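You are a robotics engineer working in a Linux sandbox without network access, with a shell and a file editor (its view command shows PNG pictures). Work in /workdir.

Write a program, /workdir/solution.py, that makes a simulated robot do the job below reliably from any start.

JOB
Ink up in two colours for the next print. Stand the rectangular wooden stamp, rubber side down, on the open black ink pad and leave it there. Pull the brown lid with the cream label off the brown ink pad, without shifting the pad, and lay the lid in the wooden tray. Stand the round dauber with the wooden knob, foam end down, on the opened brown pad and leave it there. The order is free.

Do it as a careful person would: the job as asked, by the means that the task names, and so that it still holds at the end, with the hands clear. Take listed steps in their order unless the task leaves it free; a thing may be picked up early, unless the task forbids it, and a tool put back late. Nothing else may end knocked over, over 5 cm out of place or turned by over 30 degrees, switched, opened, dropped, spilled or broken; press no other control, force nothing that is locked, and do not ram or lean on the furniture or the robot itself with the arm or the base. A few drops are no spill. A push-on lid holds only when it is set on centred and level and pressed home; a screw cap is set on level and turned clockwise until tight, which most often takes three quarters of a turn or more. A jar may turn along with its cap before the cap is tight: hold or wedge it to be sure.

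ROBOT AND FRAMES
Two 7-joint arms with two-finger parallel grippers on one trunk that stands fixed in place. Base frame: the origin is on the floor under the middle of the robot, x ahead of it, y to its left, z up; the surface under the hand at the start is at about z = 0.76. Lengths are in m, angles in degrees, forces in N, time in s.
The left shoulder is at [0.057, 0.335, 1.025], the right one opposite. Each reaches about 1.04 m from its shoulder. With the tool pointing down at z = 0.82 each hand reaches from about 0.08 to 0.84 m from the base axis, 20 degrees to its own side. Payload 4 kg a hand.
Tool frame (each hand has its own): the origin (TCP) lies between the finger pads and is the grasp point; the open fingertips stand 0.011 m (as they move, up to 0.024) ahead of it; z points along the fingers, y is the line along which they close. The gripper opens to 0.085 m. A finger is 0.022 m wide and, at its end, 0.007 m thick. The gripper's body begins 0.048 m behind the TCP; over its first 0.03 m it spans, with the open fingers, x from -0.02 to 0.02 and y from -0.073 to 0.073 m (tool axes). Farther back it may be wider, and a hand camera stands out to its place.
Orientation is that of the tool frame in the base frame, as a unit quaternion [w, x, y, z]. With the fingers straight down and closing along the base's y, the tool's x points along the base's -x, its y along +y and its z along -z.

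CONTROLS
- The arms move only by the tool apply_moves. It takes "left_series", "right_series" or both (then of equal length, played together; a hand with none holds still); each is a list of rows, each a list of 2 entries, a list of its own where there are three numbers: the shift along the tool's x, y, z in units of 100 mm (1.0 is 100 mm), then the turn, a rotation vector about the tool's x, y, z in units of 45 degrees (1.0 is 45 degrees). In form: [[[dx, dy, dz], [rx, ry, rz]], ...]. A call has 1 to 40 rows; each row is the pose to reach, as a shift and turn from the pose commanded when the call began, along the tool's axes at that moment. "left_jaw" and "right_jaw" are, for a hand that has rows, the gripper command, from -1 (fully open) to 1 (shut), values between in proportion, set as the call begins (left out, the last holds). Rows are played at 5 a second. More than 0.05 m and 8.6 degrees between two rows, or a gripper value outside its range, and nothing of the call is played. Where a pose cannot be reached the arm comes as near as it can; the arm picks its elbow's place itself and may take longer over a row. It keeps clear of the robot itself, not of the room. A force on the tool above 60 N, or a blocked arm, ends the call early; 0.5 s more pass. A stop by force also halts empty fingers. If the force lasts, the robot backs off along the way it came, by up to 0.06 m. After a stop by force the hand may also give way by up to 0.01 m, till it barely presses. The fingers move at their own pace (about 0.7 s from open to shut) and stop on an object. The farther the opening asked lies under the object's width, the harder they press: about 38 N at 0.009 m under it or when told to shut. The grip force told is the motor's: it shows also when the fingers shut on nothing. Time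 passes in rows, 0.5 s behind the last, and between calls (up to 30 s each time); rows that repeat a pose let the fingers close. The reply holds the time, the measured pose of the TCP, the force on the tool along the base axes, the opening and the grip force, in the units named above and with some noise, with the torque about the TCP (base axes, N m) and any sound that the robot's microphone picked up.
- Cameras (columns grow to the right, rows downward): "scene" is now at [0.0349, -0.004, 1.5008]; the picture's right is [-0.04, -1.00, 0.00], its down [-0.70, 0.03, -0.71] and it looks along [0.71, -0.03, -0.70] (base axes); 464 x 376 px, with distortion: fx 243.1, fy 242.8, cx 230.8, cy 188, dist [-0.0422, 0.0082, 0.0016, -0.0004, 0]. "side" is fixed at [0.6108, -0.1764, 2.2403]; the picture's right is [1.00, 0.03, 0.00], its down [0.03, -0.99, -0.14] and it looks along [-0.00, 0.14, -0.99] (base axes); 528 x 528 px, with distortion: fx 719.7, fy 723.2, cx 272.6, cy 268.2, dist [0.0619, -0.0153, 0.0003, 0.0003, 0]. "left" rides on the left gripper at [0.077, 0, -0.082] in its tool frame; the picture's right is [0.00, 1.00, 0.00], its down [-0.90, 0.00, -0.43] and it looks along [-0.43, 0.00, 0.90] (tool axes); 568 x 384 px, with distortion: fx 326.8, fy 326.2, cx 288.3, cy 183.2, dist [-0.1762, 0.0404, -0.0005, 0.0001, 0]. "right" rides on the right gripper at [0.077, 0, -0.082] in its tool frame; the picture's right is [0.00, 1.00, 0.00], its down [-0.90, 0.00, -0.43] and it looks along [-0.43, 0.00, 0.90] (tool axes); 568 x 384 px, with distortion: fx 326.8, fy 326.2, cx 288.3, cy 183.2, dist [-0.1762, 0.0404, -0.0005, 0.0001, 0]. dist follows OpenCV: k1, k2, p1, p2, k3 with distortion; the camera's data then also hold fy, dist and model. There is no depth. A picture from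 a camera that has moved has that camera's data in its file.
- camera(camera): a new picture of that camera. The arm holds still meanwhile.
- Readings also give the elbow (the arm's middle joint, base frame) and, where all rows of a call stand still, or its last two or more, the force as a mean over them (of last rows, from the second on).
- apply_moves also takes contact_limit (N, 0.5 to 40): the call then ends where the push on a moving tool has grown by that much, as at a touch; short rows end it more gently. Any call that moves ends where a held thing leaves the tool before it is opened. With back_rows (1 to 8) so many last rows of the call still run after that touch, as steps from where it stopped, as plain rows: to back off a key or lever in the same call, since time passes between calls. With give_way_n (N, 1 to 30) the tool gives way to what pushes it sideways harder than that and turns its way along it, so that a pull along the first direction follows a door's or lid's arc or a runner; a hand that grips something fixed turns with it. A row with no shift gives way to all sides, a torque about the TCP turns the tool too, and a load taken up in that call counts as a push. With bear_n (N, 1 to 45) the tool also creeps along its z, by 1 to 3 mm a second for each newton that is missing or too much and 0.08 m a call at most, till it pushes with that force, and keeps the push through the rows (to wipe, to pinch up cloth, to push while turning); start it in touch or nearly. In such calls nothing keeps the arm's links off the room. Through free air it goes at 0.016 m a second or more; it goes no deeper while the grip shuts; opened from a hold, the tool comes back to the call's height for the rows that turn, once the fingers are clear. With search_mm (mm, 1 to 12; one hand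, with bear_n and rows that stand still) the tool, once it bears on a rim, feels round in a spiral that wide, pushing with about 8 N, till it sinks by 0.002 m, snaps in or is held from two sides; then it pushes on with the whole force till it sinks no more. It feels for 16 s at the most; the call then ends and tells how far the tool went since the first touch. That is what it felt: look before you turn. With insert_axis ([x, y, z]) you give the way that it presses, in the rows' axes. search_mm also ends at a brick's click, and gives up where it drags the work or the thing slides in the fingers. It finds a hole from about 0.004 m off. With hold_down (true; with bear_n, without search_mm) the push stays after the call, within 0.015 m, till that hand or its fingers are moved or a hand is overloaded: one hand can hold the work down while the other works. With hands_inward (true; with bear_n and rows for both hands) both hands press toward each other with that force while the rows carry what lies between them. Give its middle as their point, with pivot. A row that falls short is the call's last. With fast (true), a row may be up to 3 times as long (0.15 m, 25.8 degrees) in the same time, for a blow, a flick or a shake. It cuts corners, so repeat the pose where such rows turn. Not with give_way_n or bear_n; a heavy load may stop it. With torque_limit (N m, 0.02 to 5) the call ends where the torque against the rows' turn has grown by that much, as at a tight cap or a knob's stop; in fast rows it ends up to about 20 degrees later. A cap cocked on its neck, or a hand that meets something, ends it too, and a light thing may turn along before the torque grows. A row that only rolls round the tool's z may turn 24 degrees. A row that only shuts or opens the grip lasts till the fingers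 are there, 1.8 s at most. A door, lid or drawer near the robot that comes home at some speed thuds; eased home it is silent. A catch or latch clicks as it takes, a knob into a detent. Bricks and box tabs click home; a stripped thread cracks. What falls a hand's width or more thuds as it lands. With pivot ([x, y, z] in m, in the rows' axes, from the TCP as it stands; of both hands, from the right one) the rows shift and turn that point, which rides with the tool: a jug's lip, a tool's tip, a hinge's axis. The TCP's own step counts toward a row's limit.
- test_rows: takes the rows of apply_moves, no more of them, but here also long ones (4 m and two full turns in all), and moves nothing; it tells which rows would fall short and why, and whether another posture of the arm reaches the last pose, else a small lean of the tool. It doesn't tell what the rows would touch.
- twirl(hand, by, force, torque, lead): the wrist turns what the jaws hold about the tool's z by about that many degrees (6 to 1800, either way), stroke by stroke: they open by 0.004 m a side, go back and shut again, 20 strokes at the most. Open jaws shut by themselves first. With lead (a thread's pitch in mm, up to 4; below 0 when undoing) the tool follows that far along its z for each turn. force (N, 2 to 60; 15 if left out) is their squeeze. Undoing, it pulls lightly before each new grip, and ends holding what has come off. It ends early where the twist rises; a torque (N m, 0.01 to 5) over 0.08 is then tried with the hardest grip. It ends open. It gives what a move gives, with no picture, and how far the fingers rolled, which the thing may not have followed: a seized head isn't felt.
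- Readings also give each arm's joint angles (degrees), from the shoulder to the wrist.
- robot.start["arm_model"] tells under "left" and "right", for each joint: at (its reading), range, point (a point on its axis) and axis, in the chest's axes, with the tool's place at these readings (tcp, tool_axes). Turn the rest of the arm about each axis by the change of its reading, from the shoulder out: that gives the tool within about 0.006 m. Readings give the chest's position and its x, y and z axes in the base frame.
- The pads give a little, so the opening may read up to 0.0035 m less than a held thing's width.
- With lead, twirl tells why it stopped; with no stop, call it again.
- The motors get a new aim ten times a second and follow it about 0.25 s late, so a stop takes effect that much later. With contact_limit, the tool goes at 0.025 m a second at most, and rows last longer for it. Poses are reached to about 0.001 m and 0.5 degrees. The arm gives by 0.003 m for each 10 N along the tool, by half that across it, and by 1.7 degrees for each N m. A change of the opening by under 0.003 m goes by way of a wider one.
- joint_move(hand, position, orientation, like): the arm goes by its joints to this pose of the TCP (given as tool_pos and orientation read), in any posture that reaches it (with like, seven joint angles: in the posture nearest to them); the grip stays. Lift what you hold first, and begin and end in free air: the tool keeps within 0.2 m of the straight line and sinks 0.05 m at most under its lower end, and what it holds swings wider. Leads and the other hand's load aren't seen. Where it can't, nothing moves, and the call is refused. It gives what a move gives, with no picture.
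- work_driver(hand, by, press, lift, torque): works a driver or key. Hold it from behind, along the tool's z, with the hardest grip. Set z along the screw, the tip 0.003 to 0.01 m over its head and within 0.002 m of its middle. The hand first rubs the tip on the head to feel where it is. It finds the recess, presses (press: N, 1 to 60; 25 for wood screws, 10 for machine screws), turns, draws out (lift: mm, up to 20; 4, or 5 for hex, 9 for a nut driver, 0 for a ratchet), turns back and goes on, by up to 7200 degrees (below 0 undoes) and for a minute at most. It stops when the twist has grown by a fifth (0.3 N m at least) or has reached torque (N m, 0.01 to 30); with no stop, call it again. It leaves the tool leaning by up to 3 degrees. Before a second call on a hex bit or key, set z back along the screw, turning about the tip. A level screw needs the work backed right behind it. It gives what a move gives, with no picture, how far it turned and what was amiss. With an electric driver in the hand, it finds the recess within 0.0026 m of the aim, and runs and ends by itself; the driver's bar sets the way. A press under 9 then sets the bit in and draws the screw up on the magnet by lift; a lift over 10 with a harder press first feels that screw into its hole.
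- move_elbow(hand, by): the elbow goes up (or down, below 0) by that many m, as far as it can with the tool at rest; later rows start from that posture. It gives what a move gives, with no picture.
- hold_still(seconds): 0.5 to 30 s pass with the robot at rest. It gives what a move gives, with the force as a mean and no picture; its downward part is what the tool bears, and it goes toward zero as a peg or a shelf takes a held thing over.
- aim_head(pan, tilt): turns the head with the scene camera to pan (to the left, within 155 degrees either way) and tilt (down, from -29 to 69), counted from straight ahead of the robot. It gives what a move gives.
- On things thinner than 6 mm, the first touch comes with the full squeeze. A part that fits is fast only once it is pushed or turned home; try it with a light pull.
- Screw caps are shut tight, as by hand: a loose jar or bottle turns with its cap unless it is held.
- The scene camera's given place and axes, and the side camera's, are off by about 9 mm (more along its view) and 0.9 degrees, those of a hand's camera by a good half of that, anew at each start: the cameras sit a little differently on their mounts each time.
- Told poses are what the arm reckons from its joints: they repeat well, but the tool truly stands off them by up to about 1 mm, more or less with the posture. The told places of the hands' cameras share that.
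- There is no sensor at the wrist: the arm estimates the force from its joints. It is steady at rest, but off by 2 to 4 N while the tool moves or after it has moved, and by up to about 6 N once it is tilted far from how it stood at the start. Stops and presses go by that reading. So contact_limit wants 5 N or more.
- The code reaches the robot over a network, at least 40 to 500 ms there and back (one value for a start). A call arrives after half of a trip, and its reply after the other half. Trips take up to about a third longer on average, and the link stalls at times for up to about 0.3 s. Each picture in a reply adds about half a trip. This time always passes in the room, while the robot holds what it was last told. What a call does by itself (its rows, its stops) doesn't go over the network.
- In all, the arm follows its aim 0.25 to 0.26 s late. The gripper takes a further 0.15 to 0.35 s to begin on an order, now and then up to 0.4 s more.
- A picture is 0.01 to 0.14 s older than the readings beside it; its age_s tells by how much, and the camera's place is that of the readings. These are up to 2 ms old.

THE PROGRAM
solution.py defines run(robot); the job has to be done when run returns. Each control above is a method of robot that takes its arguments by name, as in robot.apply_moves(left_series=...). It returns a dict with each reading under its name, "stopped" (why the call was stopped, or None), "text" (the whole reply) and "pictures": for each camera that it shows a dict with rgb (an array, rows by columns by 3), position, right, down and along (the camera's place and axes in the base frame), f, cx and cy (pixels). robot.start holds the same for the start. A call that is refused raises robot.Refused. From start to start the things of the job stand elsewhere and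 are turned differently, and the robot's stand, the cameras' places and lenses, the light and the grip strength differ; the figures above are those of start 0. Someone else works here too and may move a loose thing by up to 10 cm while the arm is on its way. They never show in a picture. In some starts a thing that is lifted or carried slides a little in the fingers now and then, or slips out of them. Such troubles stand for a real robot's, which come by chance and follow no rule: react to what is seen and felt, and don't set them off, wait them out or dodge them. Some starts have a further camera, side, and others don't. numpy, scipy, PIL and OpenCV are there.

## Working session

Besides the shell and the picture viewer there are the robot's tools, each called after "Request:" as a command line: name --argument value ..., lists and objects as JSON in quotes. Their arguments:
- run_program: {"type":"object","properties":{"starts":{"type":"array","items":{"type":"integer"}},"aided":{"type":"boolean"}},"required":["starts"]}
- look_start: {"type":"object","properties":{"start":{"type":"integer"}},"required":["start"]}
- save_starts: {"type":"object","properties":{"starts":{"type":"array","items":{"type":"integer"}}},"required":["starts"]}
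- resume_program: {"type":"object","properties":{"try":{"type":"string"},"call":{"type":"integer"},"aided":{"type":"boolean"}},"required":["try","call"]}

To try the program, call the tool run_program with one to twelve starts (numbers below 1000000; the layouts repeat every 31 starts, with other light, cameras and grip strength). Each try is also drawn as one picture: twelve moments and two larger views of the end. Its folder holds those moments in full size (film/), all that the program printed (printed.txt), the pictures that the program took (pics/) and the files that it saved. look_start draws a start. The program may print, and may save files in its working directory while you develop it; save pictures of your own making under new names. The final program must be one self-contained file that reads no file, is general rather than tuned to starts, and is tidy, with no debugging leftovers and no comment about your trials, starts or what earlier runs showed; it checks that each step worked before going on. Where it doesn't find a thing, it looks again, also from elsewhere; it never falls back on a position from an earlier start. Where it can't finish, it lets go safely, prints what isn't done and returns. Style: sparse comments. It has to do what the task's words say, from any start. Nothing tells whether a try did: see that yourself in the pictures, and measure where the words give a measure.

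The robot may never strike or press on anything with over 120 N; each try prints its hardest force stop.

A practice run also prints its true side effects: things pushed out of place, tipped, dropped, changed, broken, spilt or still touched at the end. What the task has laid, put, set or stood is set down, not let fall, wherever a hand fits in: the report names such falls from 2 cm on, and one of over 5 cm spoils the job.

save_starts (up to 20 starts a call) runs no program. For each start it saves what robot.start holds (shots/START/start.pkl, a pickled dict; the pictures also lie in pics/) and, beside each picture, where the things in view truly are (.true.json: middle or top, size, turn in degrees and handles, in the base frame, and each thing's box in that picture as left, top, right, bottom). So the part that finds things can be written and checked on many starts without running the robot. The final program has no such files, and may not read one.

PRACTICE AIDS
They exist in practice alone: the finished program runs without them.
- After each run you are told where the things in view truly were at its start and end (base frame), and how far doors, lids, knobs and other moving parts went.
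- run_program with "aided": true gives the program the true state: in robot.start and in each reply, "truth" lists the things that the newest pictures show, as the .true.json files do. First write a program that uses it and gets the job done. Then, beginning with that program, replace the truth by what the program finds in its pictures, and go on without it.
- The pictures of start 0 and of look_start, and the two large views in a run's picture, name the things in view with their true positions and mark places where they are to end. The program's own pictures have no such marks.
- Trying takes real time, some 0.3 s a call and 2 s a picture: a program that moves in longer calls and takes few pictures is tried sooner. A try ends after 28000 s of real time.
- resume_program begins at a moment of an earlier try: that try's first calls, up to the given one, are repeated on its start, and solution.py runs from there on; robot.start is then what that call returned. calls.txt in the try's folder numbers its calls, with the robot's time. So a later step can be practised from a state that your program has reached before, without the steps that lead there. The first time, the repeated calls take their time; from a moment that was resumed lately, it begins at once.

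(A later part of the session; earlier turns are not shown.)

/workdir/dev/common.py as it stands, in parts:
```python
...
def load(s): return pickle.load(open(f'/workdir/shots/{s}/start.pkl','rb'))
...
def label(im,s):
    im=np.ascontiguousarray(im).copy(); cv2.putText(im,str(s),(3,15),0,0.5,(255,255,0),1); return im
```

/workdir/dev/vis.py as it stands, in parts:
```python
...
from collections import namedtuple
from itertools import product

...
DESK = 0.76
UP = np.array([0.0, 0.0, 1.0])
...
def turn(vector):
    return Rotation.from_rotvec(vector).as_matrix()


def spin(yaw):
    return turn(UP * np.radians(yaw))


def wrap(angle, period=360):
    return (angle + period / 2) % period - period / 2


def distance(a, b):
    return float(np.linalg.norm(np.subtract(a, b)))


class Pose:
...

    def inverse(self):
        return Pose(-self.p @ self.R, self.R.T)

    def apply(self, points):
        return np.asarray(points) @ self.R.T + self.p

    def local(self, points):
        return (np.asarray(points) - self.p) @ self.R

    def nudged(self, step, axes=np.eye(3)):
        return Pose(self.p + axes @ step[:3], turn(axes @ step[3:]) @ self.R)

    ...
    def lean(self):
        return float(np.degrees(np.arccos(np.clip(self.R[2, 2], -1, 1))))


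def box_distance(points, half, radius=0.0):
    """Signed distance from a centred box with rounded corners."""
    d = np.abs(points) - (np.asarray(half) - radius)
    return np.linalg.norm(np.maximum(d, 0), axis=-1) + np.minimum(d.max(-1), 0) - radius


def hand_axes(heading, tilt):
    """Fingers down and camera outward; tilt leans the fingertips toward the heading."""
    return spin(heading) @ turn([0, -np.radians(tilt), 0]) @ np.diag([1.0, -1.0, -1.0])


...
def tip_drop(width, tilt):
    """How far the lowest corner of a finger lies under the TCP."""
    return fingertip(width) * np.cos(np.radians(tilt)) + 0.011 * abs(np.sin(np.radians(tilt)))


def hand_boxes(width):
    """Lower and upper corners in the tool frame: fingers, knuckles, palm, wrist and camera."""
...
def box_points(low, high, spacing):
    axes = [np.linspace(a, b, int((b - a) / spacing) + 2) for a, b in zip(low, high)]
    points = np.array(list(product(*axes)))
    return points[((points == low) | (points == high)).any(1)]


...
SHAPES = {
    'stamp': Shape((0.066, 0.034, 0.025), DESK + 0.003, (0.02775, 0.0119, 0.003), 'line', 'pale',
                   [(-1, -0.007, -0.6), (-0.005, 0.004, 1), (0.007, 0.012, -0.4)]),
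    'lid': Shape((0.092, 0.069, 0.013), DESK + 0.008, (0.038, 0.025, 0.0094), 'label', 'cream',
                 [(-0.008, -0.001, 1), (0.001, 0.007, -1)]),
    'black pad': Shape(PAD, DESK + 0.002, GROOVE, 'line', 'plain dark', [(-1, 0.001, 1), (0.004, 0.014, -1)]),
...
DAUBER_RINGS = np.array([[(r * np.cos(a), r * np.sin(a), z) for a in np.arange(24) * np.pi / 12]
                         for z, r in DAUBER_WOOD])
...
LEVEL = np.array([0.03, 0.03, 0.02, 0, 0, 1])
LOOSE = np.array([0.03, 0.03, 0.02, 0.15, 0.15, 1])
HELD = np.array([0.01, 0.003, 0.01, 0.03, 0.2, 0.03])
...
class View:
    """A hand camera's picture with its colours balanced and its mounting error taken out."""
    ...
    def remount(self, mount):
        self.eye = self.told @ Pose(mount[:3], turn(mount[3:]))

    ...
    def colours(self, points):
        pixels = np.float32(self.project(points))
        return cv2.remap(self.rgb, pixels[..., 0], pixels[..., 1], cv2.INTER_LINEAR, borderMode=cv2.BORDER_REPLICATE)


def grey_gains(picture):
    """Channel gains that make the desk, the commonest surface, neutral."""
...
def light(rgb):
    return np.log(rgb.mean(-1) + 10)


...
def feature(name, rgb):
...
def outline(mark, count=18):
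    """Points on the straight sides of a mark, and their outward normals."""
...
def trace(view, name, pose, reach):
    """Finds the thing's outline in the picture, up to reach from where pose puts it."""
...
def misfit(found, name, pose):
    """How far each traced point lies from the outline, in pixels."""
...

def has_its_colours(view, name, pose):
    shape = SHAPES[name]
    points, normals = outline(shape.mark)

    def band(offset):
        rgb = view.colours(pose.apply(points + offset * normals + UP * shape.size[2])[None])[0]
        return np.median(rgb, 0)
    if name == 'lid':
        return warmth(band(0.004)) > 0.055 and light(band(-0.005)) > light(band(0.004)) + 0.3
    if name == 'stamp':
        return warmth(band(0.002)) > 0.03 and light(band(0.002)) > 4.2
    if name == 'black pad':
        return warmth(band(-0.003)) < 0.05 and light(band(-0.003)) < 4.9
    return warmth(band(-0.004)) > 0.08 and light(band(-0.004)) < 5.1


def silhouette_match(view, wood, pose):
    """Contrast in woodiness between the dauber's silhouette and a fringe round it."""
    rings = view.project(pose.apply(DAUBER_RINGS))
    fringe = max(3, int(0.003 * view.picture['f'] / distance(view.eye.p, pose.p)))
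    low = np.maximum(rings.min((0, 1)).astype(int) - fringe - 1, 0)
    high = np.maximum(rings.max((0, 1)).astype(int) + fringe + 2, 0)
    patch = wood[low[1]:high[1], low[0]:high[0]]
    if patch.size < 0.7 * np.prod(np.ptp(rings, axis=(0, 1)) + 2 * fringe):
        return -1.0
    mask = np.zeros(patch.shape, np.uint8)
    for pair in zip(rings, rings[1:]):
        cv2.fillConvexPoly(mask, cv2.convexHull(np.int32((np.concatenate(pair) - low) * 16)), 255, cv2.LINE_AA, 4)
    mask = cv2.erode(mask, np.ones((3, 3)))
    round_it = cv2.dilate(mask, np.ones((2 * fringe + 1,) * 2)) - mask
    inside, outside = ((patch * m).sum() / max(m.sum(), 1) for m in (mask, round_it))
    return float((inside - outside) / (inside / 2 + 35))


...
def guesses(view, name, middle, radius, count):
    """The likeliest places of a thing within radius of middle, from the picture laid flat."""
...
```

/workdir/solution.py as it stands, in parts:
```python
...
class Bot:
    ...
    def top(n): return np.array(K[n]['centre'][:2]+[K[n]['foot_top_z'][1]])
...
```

```bash
cd /workdir/dev && python3 - <<'EOF'
s=open('vis.py').read()
a=s.index("def has_its_colours"); b=s.index("def silhouette_match")
s=s[:a]+'''def has_its_colours(view, name, pose):
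    shape = SHAPES[name]
    points, normals = outline(shape.mark)

    def band(offset):
        return view.colours(pose.apply(points + offset * normals + UP * shape.size[2])[None])[0]

    def typical(measure, offset):
        return np.median(measure(band(offset)))
    if name == 'lid':
        return typical(warmth, 0.004) > 0.055 and typical(light, -0.005) > typical(light, 0.004) + 0.3
    if name == 'stamp':
        return typical(warmth, 0.002) > 0.03 and typical(light, 0.002) > 4.2
    if name == 'black pad':
        plain = np.median(np.abs(light(band(-0.004)) - light(band(-0.007)))) < 0.12
        return plain and typical(warmth, -0.004) < 0.05 and typical(light, -0.004) < 4.9
    return typical(warmth, -0.004) > max(0.08, 1.5 * typical(warmth, 0.018)) and typical(light, -0.004) < 5.1


'''+s[b:]
s+='''

def lying_daubers(middle):
    """Poses of a dauber on its side, centred on a place on the desk."""
    poses = [Pose(middle + UP * 0.0165, spin(yaw) @ turn([0, np.radians(94), 0])) for yaw in range(0, 360, 20)]
    return [pose + pose.R[:, 2] * (-0.035, -0.035, 0) for pose in poses]


def refine(view, name, pose):
    """Fits a thing that rests somewhere; the stamp and the lid may lie at any height or lean."""
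    if name not in ('stamp', 'lid'):
        return fit([view], name, pose)
    level, score = fit([view], name, Pose(pose.p, spin(pose.yaw)), LEVEL)
    leaning, leaning_score = fit([view], name, level if pose.lean < 1 else pose, LOOSE)
    if leaning.lean > 6 and leaning_score >= score:
        return leaning, leaning_score
    return level, score
'''
open('vis.py','w').write(s)
EOF
cat > act.py <<'EOF'


# ---------------------------------------------------------------- one arm

OPEN = 0.085
TRAVEL_HEIGHT = 0.9
EASY_POSTURE = [0, 35, -15, 95, 0, 20, 0]


class Trouble(Exception):
    pass


def angle_between(a, b):
    return float(np.degrees(Rotation.from_matrix(a.R.T @ b.R).magnitude()))


def above(pose, height):
    """The tool pose drawn up, square to the line along which the fingers close."""
    way = UP - pose.R[:, 1] * pose.R[2, 1]
    return pose + way * height / way[2]


def at_least(pose, z):
    return pose + UP * max(0, z - pose.p[2])


class Arm:
    def __init__(self, robot, readings, side):
        self.robot, self.readings, self.side = robot, readings, side
        self.sign = 1 if side == 'left' else -1
        self.shoulder = np.array([0.057, 0.335 * self.sign, 1.025])
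        self.rest = Pose((0.48, 0.42 * self.sign, 1.02), hand_axes(0, 20))
        self.mount, self.gains = np.zeros(6), None
        self.load = None

    @property
    def pose(self):
        w, x, y, z = self.readings[self.side + '_orientation']
        return Pose(self.readings[self.side + '_tool_pos'], Rotation.from_quat([x, y, z, w]).as_matrix())

    @property
    def width(self):
        return self.readings[self.side + '_width']

    @property
    def squeeze(self):
        return self.readings[self.side + '_grasp_force']

    def bearing(self, point):
        return float(np.degrees(np.arctan2(point[1] - self.shoulder[1], point[0] - self.shoulder[0])))

    def strain(self, pose, reach=0.712):
        """How awkward a tool pose is; infinite where the arm can't take it."""
        wrist = pose.p - 0.3095 * pose.R[:, 2]
        twist = wrap(pose.yaw - self.bearing(pose.p))
        at_trunk = wrist[0] < 0.16 and abs(wrist[1]) < 0.25
        if not 0.27 < distance(wrist, self.shoulder) < reach or at_trunk or abs(twist) > 115 or pose.R[2, 2] > -0.4:
            return np.inf
        return (twist / 90) ** 2 + max(0, -self.sign * pose.p[1]) * 4

    def viewpoint(self, point, span, swing=0, tilt=25, sight=(0, -0.12)):
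        """A tool pose whose camera has the point at that distance, on the given line of sight."""
        ray = np.array([-0.43, 0, 0.903]) + sight[0] * np.array([0, 1, 0]) + sight[1] * np.array([-0.903, 0, -0.43])
        ahead = np.array([0.077, 0, -0.082]) + span * ray / np.linalg.norm(ray)
        for share in (1, 0.5, 0):
            for t in sorted(range(-10, 61, 5), key=lambda t: abs(t - tilt)):
                axes = hand_axes(self.bearing(point) + swing * share, t)
                pose = at_least(Pose(point - axes @ ahead, axes), DESK + 0.115)
                if self.strain(pose) < np.inf:
                    return pose
        raise Trouble('a place to look from is out of reach')

    def play(self, rows, width=None, **options):
        if width is not None:
            options[self.side + '_jaw'] = float(np.clip(1 - 2 * width / OPEN, -1, 1))
        self.readings.update(self.robot.apply_moves(**{self.side + '_series': rows}, **options))
        return self.readings['stopped']

    def set_width(self, width):
        self.play([[[0, 0, 0], [0, 0, 0]]] * 4, width)

    def move(self, *stops, step=0.04, width=None, **options):
        """Goes through the poses on straight lines; tells why it stopped early, if it did."""
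        path = [self.pose]
        for stop in stops:
            last = path[-1]
            twist = Rotation.from_matrix(last.R.T @ stop.R).as_rotvec()
            count = int(max(distance(last.p, stop.p) / step, angle_between(last, stop) / 7)) + 1
            path += [Pose(last.p + (stop.p - last.p) * k / count, last.R @ turn(twist * k / count))
                     for k in range(1, count + 1)]
        path = path[1:] + path[-1:]
        for start in range(0, len(path), 40):
            steps = [self.pose.inverse() @ pose for pose in path[start:start + 40]]
            rows = [[(s.p * 10).tolist(), (Rotation.from_matrix(s.R).as_rotvec(degrees=True) / 45).tolist()]
                    for s in steps]
            if self.play(rows, width, **options):
                return self.readings['stopped']
        return None

    def is_at(self, pose, slack=0.004):
        return distance(self.pose.p, pose.p) < slack and angle_between(self.pose, pose) < 3

    def swing(self, pose):
        """Goes to a pose in free air by the joints, into a relaxed posture."""
        x, y, z, w = Rotation.from_matrix(pose.R).as_quat().tolist()
        try:
            self.readings.update(self.robot.joint_move(hand=self.side, position=pose.p.tolist(),
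                                                       orientation=[w, x, y, z], like=EASY_POSTURE))
        except self.robot.Refused:
            self.move(pose)

    def travel(self, goal, width=OPEN):
        """Takes the empty hand over everything on the desk to a pose."""
        here = self.pose
        stops = [at_least(here, TRAVEL_HEIGHT), at_least(goal, TRAVEL_HEIGHT)]
        if abs(wrap(here.yaw - self.bearing(here.p)) - wrap(goal.yaw - self.bearing(goal.p))) > 120:
            middle = (stops[0].p + stops[1].p) / 2
            stops.insert(1, Pose(middle, hand_axes(self.bearing(middle), 25)))
        if self.move(*stops, goal, width=width):
            raise Trouble('the arm was stopped on its way')
        joints = np.abs(self.readings[self.side + '_joint angles'])
        if not self.is_at(goal) or joints[4] > 120 or joints[6] > 150:
            self.move(at_least(self.pose, TRAVEL_HEIGHT + 0.03))
            self.swing(at_least(goal, TRAVEL_HEIGHT + 0.03))
            if self.move(goal) or not self.is_at(goal, 0.01):
                raise Trouble('the arm did not reach its place')

    def park(self):
        if not self.is_at(self.rest, 0.02):
            self.travel(self.rest)

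    def lower(self, goal, step=0.005):
        """Goes gently to a pose; tells how far short of it a touch stopped the tool, or None."""
        if self.move(goal, step=step, contact_limit=7):
            return float(self.pose.p[2] - goal.p[2])
        return None

    def look(self):
        picture = self.robot.camera(camera=self.side)['pictures'][self.side]
        if self.gains is None:
            self.gains = grey_gains(picture)
        return View(picture, self.mount, self.gains, self.pose, self.width)


# ---------------------------------------------------------------- the job

GOES_ON = {'stamp': 'black pad', 'lid': 'tray', 'dauber': 'brown pad'}
BED = {'black pad': (0.038, 0.027, 0.017), 'brown pad': (0.038, 0.027, 0.017), 'tray': (0.094, 0.064, 0.0045)}
STATIONS = [(0.54, 0.2, 0.4), (0.79, 0.12, 0.28), (0.76, 0.38, 0.33), (0.48, 0.45, 0.33), (0.66, 0.02, 0.28),
            (0.42, 0.1, 0.3), (0.88, 0.2, 0.28), (0.62, 0.3, 0.26)]  # x, y to the hand's own side, distance
UNDONE = {'stamp': 'the stamp is not standing on the black pad',
          'lid': 'the brown lid is not lying in the tray',
          'dauber': 'the dauber is not standing on the brown pad'}

Grip = namedtuple('Grip', 'pose width opening cost')  # pose: the tool in the thing's frame
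Load = namedtuple('Load', 'name held width origin')  # held: the thing in the tool's frame


def grips(name):
    if name == 'dauber':
        return [Grip(Pose(UP * 0.052, hand_axes(yaw, tilt)), 0.025, 0.055, abs(tilt) / 30)
                for yaw in range(0, 360, 15) for tilt in range(-40, 61, 10)]
    if name == 'lid':
        return [Grip(Pose(UP * (0.0022 + tip_drop(0.068, tilt)), hand_axes(yaw, tilt)), 0.068, opening,
                     abs(tilt) / 30 + (opening < 0.08))
                for yaw in (0, 180) for tilt in range(-20, 51, 10) for opening in (0.082, 0.076)]
    sides = [(90, 0.065, OPEN, 0), (-90, 0.065, OPEN, 0), (0, 0.033, 0.055, 1), (180, 0.033, 0.055, 1)]
    return [Grip(Pose(UP * (0.005 + tip_drop(width, tilt)), hand_axes(yaw, tilt)), width, opening,
                 cost + abs(tilt - 15) / 30)
            for yaw, width, opening, cost in sides for tilt in range(-10, 61, 5)]


@lru_cache
def hand_points(width):
    return np.concatenate([box_points(low, high, 0.006 if k < 4 else 0.015)
                           for k, (low, high) in enumerate(hand_boxes(width))])


def crowding(gap):
    return np.inf if gap < -0.003 else (max(0, 0.012 - gap) / 0.006) ** 2


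class Job:
    def __init__(self, robot):
        self.robot = robot
        readings = dict(robot.start)
        self.arms = [Arm(robot, readings, side) for side in ('left', 'right')]
        self.things = {}
        self.done = set()

    def other(self, arm):
        return self.arms[arm is self.arms[0]]

    # ---- seeing

    def surface(self, point):
        """The height of what is known to lie under a point."""
        for name, (a, b, height) in BED.items():
            if name in self.things and box_distance(self.things[name].local(point)[:2], (a, b)) < 0.004:
                return self.things[name].p[2] + height
        return DESK

    def spot(self, view, name, radius=0.14):
        """Updates a thing's pose from a picture, first where it was, then within radius; tells if it was seen."""
        likely, sure = (0.36, 0.42) if name == 'dauber' else (0.5, 0.7)
        known = self.things.get(name)
        best, best_score = None, sure
        if known is not None:
            pose, score = refine(view, name, known)
            if score > likely and distance(pose.p, known.p) < 0.015:
                best, best_score = pose, score + 0.1
        if radius and (best is None or best_score < sure + 0.2):
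            axis, foot = view.eye.R[:, 2], SHAPES[name].foot
            middle = view.eye.p + axis * (foot - view.eye.p[2]) / axis[2] if radius > 0.2 or known is None else known.p
            for guess in guesses(view, name, np.append(middle[:2], foot), radius, 5):
                for start in self.postures(view, name, guess):
                    pose, score = refine(view, name, start)
                    if score > best_score and DESK - 0.012 < pose.p[2] < DESK + 0.04:
                        best, best_score = pose, score
        if best is not None:
            self.things[name] = best
        return best is not None

    def postures(self, view, name, guess):
        if name != 'dauber':
            return [guess]
        height = self.surface(guess.p)
        slide = (guess.p + UP * 0.035 - view.eye.p) / (guess.p[2] + 0.035 - view.eye.p[2])
        wood = feature('wood', view.rgb)
        lying = lying_daubers(guess.p + slide * (height - DESK - 0.02) + UP * 0.02)
        return [guess + slide * (height - DESK), max(lying, key=lambda pose: silhouette_match(view, wood, pose))]

    def look_at(self, point, span, arm=None, **how):
        arm = arm or min(self.arms, key=lambda a: distance(a.shoulder, point) - 0.05 * (not a.is_at(a.rest, 0.02)))
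        self.other(arm).park()
        arm.travel(arm.viewpoint(np.asarray(point), span, **how))
        return arm.look()

    def look_close(self, name, farther=0.0, **how):
        span = {'tray': 0.3, 'dauber': 0.19}.get(name, 0.2) + farther
        view = self.look_at(self.things[name].apply(UP * SHAPES[name].size[2] * 0.7), span, **how)
        before = self.things[name]
        if not self.spot(view, name, 0.14 + farther):
            return None
        if farther or distance(before.p, self.things[name].p) > 0.04:
            return self.look_close(name) if how.get('again', True) else view
        return view

    def stations(self):
        for (x, y, span), arm in product(STATIONS, self.arms):
            yield self.look_at((x, y * arm.sign, DESK), span, arm, swing=-arm.bearing((x, y * arm.sign)))

    def locate(self, name):
        """Looks at a thing from close by, searching the desk if need be; gives the picture."""
        if name in self.things:
            view = self.look_close(name) or self.look_close(name, 0.1, swing=30, tilt=15)
            if view:
                return view
        for far_view in self.stations():
            self.things.pop(name, None)
            if self.spot(far_view, name, 0.33):
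                view = self.look_close(name)
                if view:
                    return view
        self.things.pop(name, None)
        raise Trouble(f'the {name} was not found')

    def calibrate(self, arm):
        """Works out how the hand's camera sits on its mount, from four pictures of the lid's label."""
        scale = np.array([0.003, 0.003, 0.006, 0.006, 0.006, 0.006, 0.02, 0.02, 0.1])
        lid, sightings = self.things['lid'], []
        for span, swing, tilt, sight in ((0.28, 0, 28, (0.35, -0.12)), (0.19, 70, 20, (0, -0.12)),
                                         (0.19, -60, 20, (0, -0.12)), (0.17, 0, 12, (-0.25, -0.15))):
            view = self.look_at(lid.apply(UP * 0.013), span, arm, swing=swing * arm.sign, tilt=tilt, sight=sight)
            if not self.spot(view, 'lid', 0.06):
                return False
            sightings.append(trace(view, 'lid', self.things['lid'], 0.002))
        lid = Pose(np.append(lid.p[:2], SHAPES['lid'].foot), spin(self.things['lid'].yaw))

        def lid_for(x):
            return lid.nudged((x * scale)[[6, 7, 0, 0, 0, 8]] * (1, 1, 0, 0, 0, 1))

        def errors(x):
            for sighting in sightings:
                sighting.view.remount((x * scale)[:6])
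            return np.concatenate([misfit(s, 'lid', lid_for(x)) for s in sightings] + [0.7 * x[:6]])
        result = least_squares(errors, np.zeros(9), loss='soft_l1')
        if np.percentile(np.abs(result.fun), 90) > 1.5 or np.abs(result.x[:6]).max() > 5:
            return False
        arm.mount = (result.x * scale)[:6]
        self.things['lid'] = lid_for(result.x)
        return True

    def prepare(self):
        for arm in self.arms:
            arm.move(at_least(arm.pose, TRAVEL_HEIGHT + 0.05))
            arm.swing(arm.rest)
        for arm in self.arms:
            if not arm.is_at(arm.rest, 0.02):
                arm.swing(arm.rest)
            arm.look()
        self.locate('lid')
        for arm in self.arms:
            for _ in range(3):
                if self.calibrate(arm):
                    break
                self.locate('lid')
        self.things['brown pad'] = Pose(np.append(self.things['lid'].p[:2], DESK), spin(self.things['lid'].yaw))
        for view in self.stations():
            missing = [name for name in SHAPES if name not in self.things and not self.spot(view, name, 0.33)]
            if not missing:
                break

    # ---- planning

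    def clearance(self, points, ignore=()):
        """The least distance from points to the known things; very negative under the desk top."""
        gaps = [1.0 if points[:, 2].min() > DESK else -1.0]
        for name, pose in self.things.items():
            if name not in ignore:
                size = np.array(SHAPES[name].size)
                q = pose.local(points) - UP * size[2] / 2
                side = box_distance(q[:, :2], size[:2] / 2, size[0] / 2 if name == 'dauber' else 0.004)
                if name == 'tray':
                    side = np.abs(side + 0.003) - 0.003
                gaps.append(box_distance(np.column_stack([np.maximum(side + 1, 0), q[:, 2]]), (1, size[2] / 2)).min())
        return min(gaps)

    def cost(self, arm, pose, opening, ignore, reach=0.712):
        strain = arm.strain(pose, reach)
        if strain == np.inf:
            return strain
        return strain + crowding(self.clearance(pose.apply(hand_points(opening)), ignore))

    def targets(self, name):
        onto = GOES_ON[name]
        yaws = range(0, 360, {'stamp': 180, 'lid': 90, 'dauber': 15}[name])
        return [self.things[onto] @ Pose(UP * BED[onto][2], spin(yaw)) for yaw in yaws]

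    def best_place(self, arm, name, held, start, opening, reach=0.712):
        """The cost and the tool pose for setting a held thing down."""
        goals = [target @ held.inverse() for target in self.targets(name)]
        return min(((self.cost(arm, goal, opening, [name], reach) + (angle_between(start, goal) / 120) ** 4, goal)
                    for goal in goals), key=lambda option: option[0])

    def best_grip(self, name):
        thing = self.things[name]
        picks = [(grip.cost + self.cost(arm, thing @ grip.pose, grip.opening, [name]), arm, grip)
                 for arm in self.arms for grip in grips(name)]
        best_cost, best = np.inf, None
        for cost, arm, grip in sorted(picks, key=lambda pick: pick[0]):
            if cost >= best_cost:
                break
            cost += self.best_place(arm, name, grip.pose.inverse(), thing @ grip.pose, grip.opening)[0]
            if cost < best_cost:
                best_cost, best = cost, (arm, grip)
        if best is None:
            raise Trouble(f'there is no way to take the {name} to the {GOES_ON[name]}')
        return best

    def best_opening_grips(self):
        """One hand's grip on the brown pad's base and the other's on its lid."""
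        lid, options = self.things['lid'], []
        pad = Pose(np.append(lid.p[:2], DESK), lid.R)
        for holder, yaw in product(self.arms, (0, 180)):
            puller, facing = self.other(holder), Pose(np.zeros(3), spin(yaw))
            holds, pulls = [], []
            for tilt, opening in product((60, 50, 40), (0.079, 0.075)):
                pose = facing @ Pose((-0.037, 0, 0.0013 + tip_drop(0.067, tilt)), hand_axes(0, tilt))
                cost = (60 - tilt) / 5 + (opening < 0.078) + self.cost(holder, pad @ pose, opening, ['lid', 'brown pad'])
                holds.append(Grip(pose, 0.068, opening, cost))
            for ahead, tilt, opening in product((0.004, 0.01, 0.016, 0.022, 0.028), (0, -10, -20), (0.079, 0.075)):
                pose = facing @ Pose((ahead, 0, 0.0024 + tip_drop(0.067, tilt)), hand_axes(0, tilt))
                cost = ahead * 100 - tilt / 10 + (opening < 0.078) + self.cost(puller, lid @ pose, opening, ['lid', 'brown pad'])
                if cost < np.inf:
                    cost += self.best_place(puller, 'lid', pose.inverse(), lid @ pose, 0.08)[0]
                pulls.append(Grip(pose, 0.068, opening, cost))
            for hold, pull in product(holds, pulls):
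                if hold.cost + pull.cost < np.inf:
                    points = (pad @ hold.pose).local((lid @ pull.pose).apply(hand_points(pull.opening)))
                    gap = min(box_distance(points - box.mean(0), np.ptp(box, axis=0) / 2).min()
                              for box in hand_boxes(hold.opening))
                    options.append((hold.cost + pull.cost + crowding(gap), holder, hold, pull))
        cost, *choice = min(options, key=lambda option: option[0], default=[np.inf])
        if cost == np.inf:
            raise Trouble('there is no room to hold the brown pad')
        return choice

    # ---- handling

    def confirm(self, arm, name):
        """Looks again at a thing that the hand is about to take."""
        before = self.things[name]
        if not self.spot(arm.look(), name):
            raise Trouble(f'the {name} is no longer under the hand')
        if distance(before.p, self.things[name].p) > 0.015 or angle_between(before, self.things[name]) > 12:
            raise Trouble(f'the {name} has moved')
        return self.things[name]

    def reach_round(self, arm, goal):
        """Brings the open fingers down round a thing."""
        arm.move(above(goal, 0.035))
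        short = arm.lower(goal)
        if short is not None:
            if short > 0.003:
                raise Trouble('the fingers met something')
            arm.move(above(arm.pose, 0.002))

    def grasp(self, arm, name, grip):
        self.reach_round(arm, self.confirm(arm, name) @ grip.pose)
        arm.set_width(0)
        if abs(arm.width - grip.width) > 0.005:
            raise Trouble(f'the fingers did not close on the {name}')
        arm.load = Load(name, arm.pose.inverse() @ self.things[name], arm.width, self.things[name])
        if not self.check_load(arm, arm.look()):
            arm.load = None
            raise Trouble(f'the {name} is not between the fingers')

    def check_load(self, arm, view=None):
        """Makes sure that the thing is still held; with a picture, measures how it sits in the fingers."""
        name, held, width, _ = arm.load
        if arm.width < width - 0.008:
            self.things[name] = Pose(np.append((arm.pose @ held).p[:2], SHAPES[name].foot), spin((arm.pose @ held).yaw))
            arm.load = None
            raise Trouble(f'the {name} slipped out of the fingers')
        if view is None:
            return True
        pose, score = fit([view], name, arm.pose @ held, HELD, arm.pose.R)
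        if score < (0.3 if name == 'dauber' else 0.5):
            return False
        arm.load = arm.load._replace(held=arm.pose.inverse() @ pose)
        return True

    def carry(self, arm, goal):
        """Takes the held thing, a little above all that lies on the way, to a place over the goal."""
        name, held = arm.load[:2]
        start, end = (arm.pose @ held).p, (goal @ held).p
        way = np.linspace(start, end, 30)
        tops = [pose.p[2] + SHAPES[other].size[2] for other, pose in self.things.items() if other != name and
                box_distance(pose.local(way)[:, :2], np.array(SHAPES[other].size[:2]) / 2).min() < 0.075]
        height = max(tops + [DESK + 0.02]) + 0.014
        stopped = arm.move(arm.pose + UP * max(0, height - start[2]), step=0.012)
        stopped = stopped or arm.move(goal + UP * (height - end[2]), step=0.022)
        self.check_load(arm)
        if stopped:
            raise Trouble(f'the hand was stopped while carrying the {name}')

    def set_down(self, arm, goal, slack=0.006):
        """Lowers the held thing till it rests and lets go; if it rests at another height, keeps hold of it."""
        short = arm.lower(goal + UP * 0.005)
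        short = arm.lower(goal - UP * slack, step=0.002) if short is None else short + 0.005 + slack
        self.check_load(arm)
        if short is None or short > 2 * slack:
            return False
        self.let_go(arm)
        return True

    def let_go(self, arm):
        name, held, width, _ = arm.load
        pose = arm.pose @ held
        self.things[name] = Pose(pose.p, spin(pose.yaw))
        arm.load = None
        arm.set_width(min(OPEN, width + (0.012 if name == 'lid' else 0.025)))
        arm.move(above(arm.pose, 0.05), step=0.015)

    def deliver(self, arm):
        name = arm.load.name
        onto = GOES_ON[name]

        def goal():
            cost, pose = self.best_place(arm, name, arm.load.held, arm.pose, 0.08 if name == 'lid' else 0.06, 0.728)
            if cost == np.inf:
                raise Trouble(f'the {onto} is out of reach')
            return pose
        for _ in range(4):
            place, before = goal(), self.things[onto]
            self.carry(arm, place - spin(place.yaw)[:, 0] * (0.01 if onto == 'tray' else 0.07))
            view = arm.look()
            self.check_load(arm, view)
            if not self.spot(view, onto):
                arm.move(arm.pose + UP * 0.08, step=0.02)
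                self.check_load(arm)
                if not self.spot(arm.look(), onto, 0.25):
                    raise Trouble(f'the {onto} is not where it was')
            elif distance(before.p, self.things[onto].p) < 0.02:
                self.carry(arm, goal())
                self.check_load(arm, arm.look())
                self.carry(arm, goal())
                if self.set_down(arm, goal()):
                    return
        raise Trouble(f'the {name} found no rest on the {onto}')

    def pull_lid(self):
        """One hand keeps the pad's base on the desk while the other pulls the lid off; gives that hand."""
        holder, hold, pull = self.best_opening_grips()
        puller = self.other(holder)

        def hold_pose():
            lid = self.things['lid']
            self.things['brown pad'] = Pose(np.append(lid.p[:2], DESK), spin(lid.yaw))
            return self.things['brown pad'] @ hold.pose
        back = -spin(hold_pose().yaw)[:, 0]
        puller.park()
        holder.move(at_least(holder.pose, TRAVEL_HEIGHT + 0.04))
        holder.swing(hold_pose() + back * 0.015 + UP * 0.15)
        holder.move(hold_pose() + back * 0.01 + UP * 0.06, width=hold.opening)
        self.confirm(holder, 'lid')
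        self.reach_round(holder, hold_pose())
        before = self.things['lid']
        if distance(self.confirm(holder, 'lid').p[:2], before.p[:2]) > 0.004:
            raise Trouble('the brown pad is not centred between the fingers')
        holder.set_width(0.066)
        if holder.squeeze < 3:
            raise Trouble('the fingers did not close on the brown pad')
        puller.travel(above(self.things['lid'] @ pull.pose, 0.06), pull.opening)
        self.grasp(puller, 'lid', pull)
        start, popped = puller.pose, False
        for rise in (0.006, 0.009, 0.012, 0.016, 0.02):
            puller.move(start + UP * rise, step=0.003)
            self.check_load(puller)
            popped = 'pop' in puller.readings['text']
            if popped:
                break
        if not popped and holder.squeeze < 3:
            raise Trouble('the pad came up with its lid')
        holder.set_width(hold.opening)
        puller.move(start + UP * 0.03, step=0.008)
        self.check_load(puller)
        holder.move(holder.pose + back * 0.04 + UP * 0.03, holder.pose + back * 0.04 + UP * 0.15, step=0.03)
        return puller

    def lid_is_on(self):
        lid = self.things['lid']
        return lid.lean < 6 and abs(lid.p[2] - SHAPES['lid'].foot) < 0.004 and self.surface(lid.p) != self.things['tray'].p[2] + BED['tray'][2]

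    def place(self, name):
        self.locate(GOES_ON[name])
        self.locate(name)
        if name == 'lid' and self.lid_is_on():
            arm = self.pull_lid()
        else:
            arm, grip = self.best_grip(name)
            self.other(arm).park()
            arm.travel(above(self.things[name] @ grip.pose, 0.05), grip.opening)
            self.grasp(arm, name, grip)
        self.deliver(arm)

    def is_placed(self, name):
        onto = GOES_ON[name]
        self.spot(self.locate(name), onto, 0.06)
        thing = self.things[onto].inverse() @ self.things[name]
        a, b = np.array(SHAPES[name].size[:2]) / 2
        foot = DAUBER_RINGS[0] if name == 'dauber' else [(i * a, j * b, 0) for i in (-1, 1) for j in (-1, 1)]
        within = (np.abs(thing.apply(foot)[:, :2]) < np.array(BED[onto][:2]) + 0.001).all()
        return within and thing.lean < 8 and abs(thing.p[2] - BED[onto][2]) < 0.006

    def withdraw(self):
        """Puts back whatever is held, and takes both hands away."""
        for arm in self.arms:
            try:
                if arm.load:
                    goal = arm.load.origin @ arm.load.held.inverse()
                    self.carry(arm, goal)
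                    arm.lower(goal - UP * 0.02, step=0.003)
            except Trouble:
                pass
            if arm.load:
                self.let_go(arm)
        for arm in sorted(self.arms, key=lambda a: a.pose.R[2, 2]):
            if arm.pose.p[2] < TRAVEL_HEIGHT - 0.02:
                arm.set_width(min(OPEN, arm.width + 0.012))
                arm.move(above(arm.pose, 0.04), at_least(above(arm.pose, 0.04), TRAVEL_HEIGHT + 0.03), step=0.02)
            if arm.pose.R[2, 2] > -0.7:
                arm.swing(arm.rest)
            arm.park()

    def work(self):
        for _ in range(3):
            for name in GOES_ON:
                for _ in range(4):
                    if name in self.done or name == 'dauber' and 'lid' not in self.done:
                        break
                    try:
                        self.place(name)
                        self.withdraw()
                        if self.is_placed(name):
                            self.done.add(name)
                    except (Trouble, self.robot.Refused) as trouble:
                        print(f'{name}: {trouble}')
                        self.withdraw()
            self.done = {name for name in GOES_ON if name in self.done and self.is_placed(name)}
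            if len(self.done) == len(GOES_ON):
                return


def run(robot):
    job = Job(robot)
    for stage in (lambda: (job.prepare(), job.work()), job.withdraw):
        try:
            stage()
        except (Trouble, robot.Refused) as trouble:
            print(f'Stopped: {trouble}')
    undone = [text for name, text in UNDONE.items() if name not in job.done]
    print('Not done: ' + '; '.join(undone) if undone else 'All three steps are done.')
EOF
sed -i 's/^from itertools import product/from functools import lru_cache\nfrom itertools import product/' vis.py
python3 - <<'EOF'
s=open('/workdir/dev/vis.py').read()
s=s.replace("""    def inverse(self):""","""    def __sub__(self, shift):
        return Pose(self.p - shift, self.R)

    def inverse(self):""")
open('/workdir/dev/vis.py','w').write(s)
EOF
cat > hooks.py <<'EOF'


# ---- dev hooks
import pickle, time, sys as _sys
_N=[0]
def _log(*a):
    with open('log.txt','a') as f: f.write(' '.join(str(x) for x in a)+'\n')
def _ps(p): return None if p is None else f'{np.round(p.p,4).tolist()} y{p.yaw:.1f} l{p.lean:.1f}'
def _who():
    f=_sys._getframe(2); o=[]
    while f and len(o)<3:
        n=f.f_code.co_name
        if not n.startswith('_') and n not in('move','play','<lambda>'): o.append(n)
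        f=f.f_back
    return '<'.join(o)
def _state(a):
    r=a.readings; s=a.side
    return f"{s[0]} t{r['clock']:.0f} {r[s+'_tool_pos']} y{a.pose.yaw:.0f} t{180-a.pose.lean:.0f} F{r[s+'_ft_force']} w{a.width} g{a.squeeze} q{[round(x) for x in r[s+'_joint angles']]} {r.get('stopped') or ''} {[l for l in r.get('text','').split(chr(10)) if 'heard' in l or 'out of reach' in l] or ''}"
def _wrap(cls,name,after):
    old=getattr(cls,name)
    def _new(self,*a,**k):
        out=old(self,*a,**k); after(self,out,*a,**k); return out
    setattr(cls,name,_new)
_wrap(Arm,'play',lambda s,o,*a,**k:_log(' ',_who(),_state(s)))
_wrap(Arm,'swing',lambda s,o,*a,**k:_log('  swing',_state(s)))
def _pic(s,v):
    v.n=_N[0]; pickle.dump(dict(pic=v.picture,mount=s.mount,gains=s.gains,p=s.pose.p,R=s.pose.R,width=s.width,side=s.side),open(f'v{_N[0]:03d}.pkl','wb')); _N[0]+=1
_wrap(Arm,'look',_pic)
_S=[]
_fit0=fit
def fit(views,name,pose,*a,**k):
    out=_fit0(views,name,pose,*a,**k); _S.append(round(out[1],2)); return out
def _sp(s,o,view,name,*a,**k):
    _log('SPOT',view.n,name,o,_ps(s.things.get(name)),_S[:],_who()); _S.clear()
_wrap(Job,'spot',_sp)
def _ld(s,o,arm,view=None):
    if view is not None: _log('LOAD',view.n,arm.load.name,o,np.round(arm.load.held.p,4).tolist(),_ps(arm.pose@arm.load.held),_S[:]); _S.clear()
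_wrap(Job,'check_load',_ld)
_wrap(Job,'calibrate',lambda s,o,arm:_log('CAL',arm.side,o,np.round(arm.mount*1000,1).tolist(),_ps(s.things['lid'])))
_wrap(Job,'is_placed',lambda s,o,name:_log('PLACED',name,o,_ps(s.things[GOES_ON[name]].inverse()@s.things[name])))
_wrap(Job,'best_grip',lambda s,o,name:_log('GRIP',name,o[0].side,_ps(o[1].pose),o[1][1:]))
_wrap(Job,'best_opening_grips',lambda s,o:_log('GRIPS',o[0].side,_ps(o[1].pose),o[1][1:],_ps(o[2].pose),o[2][1:]))
_print0=print
def print(*a): _print0(*a); _log('PRINT',*a)
EOF
cat > mk.sh <<'EOF'
#!/bin/sh
cd /workdir/dev && cat vis.py act.py > sol.py && cat sol.py hooks.py $1 > ../solution.py && python3 -c "import ast;ast.parse(open('../solution.py').read())"
EOF
chmod +x mk.sh; ./mk.sh; sed -i "s/return self.look_close(name) if how.get('again', True) else view/return self.look_close(name)/" act.py; ./mk.sh; wc -l sol.py
```

```text
1019 sol.py
```

Request:
run_program --starts '[5]'

```text
start 5: the program ran to its end; ended at 294 s after 154 calls; force stops 0; side effects: none; picture: runs/009_start5/film.png
truly, at the start (base frame, m): wooden stamp middle [0.815, 0.183, 0.776], turned -90.0 degrees; black ink pad middle [0.859, -0.009, 0.771], turned -74.0 degrees; sepia ink pad middle [0.59, 0.0, 0.768], turned 0.0 degrees; tray for finished cards middle [0.614, 0.326, 0.772], turned 76.0 degrees; ink dauber middle [0.733, -0.311, 0.795], turned -8.0 degrees; ink pad lid middle [0.59, 0.0, 0.775], turned 0.0 degrees; white tag middle [0.74, -0.46, 0.76], turned -96.0 degrees
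truly, at the end (base frame, m): wooden stamp middle [0.856, -0.012, 0.792], turned -74.0 degrees; black ink pad middle [0.86, -0.01, 0.771], turned -74.0 degrees; sepia ink pad middle [0.591, -0.001, 0.768], turned 0.0 degrees; tray for finished cards middle [0.614, 0.326, 0.772], turned 76.0 degrees; ink dauber middle [0.589, -0.003, 0.812], turned 21.0 degrees; ink pad lid middle [0.614, 0.325, 0.771], turned -14.0 degrees; white tag middle [0.74, -0.46, 0.76], turned -96.0 degrees; heat tool cord middle [0.662, -0.646, 0.765]; kraft backing card middle [0.735, -0.6, 0.76], turned -86.0 degrees; heat tool switch middle [0.86, -0.471, 0.82], slid to 0.0 (shut 0.0, open 0.012)
truly, parts that move: heat tool switch slides from 0 (shut) to 12 (open) mm: 0 at the start, 0 to 0 on the way, 0 at the end
All three steps are done.
```

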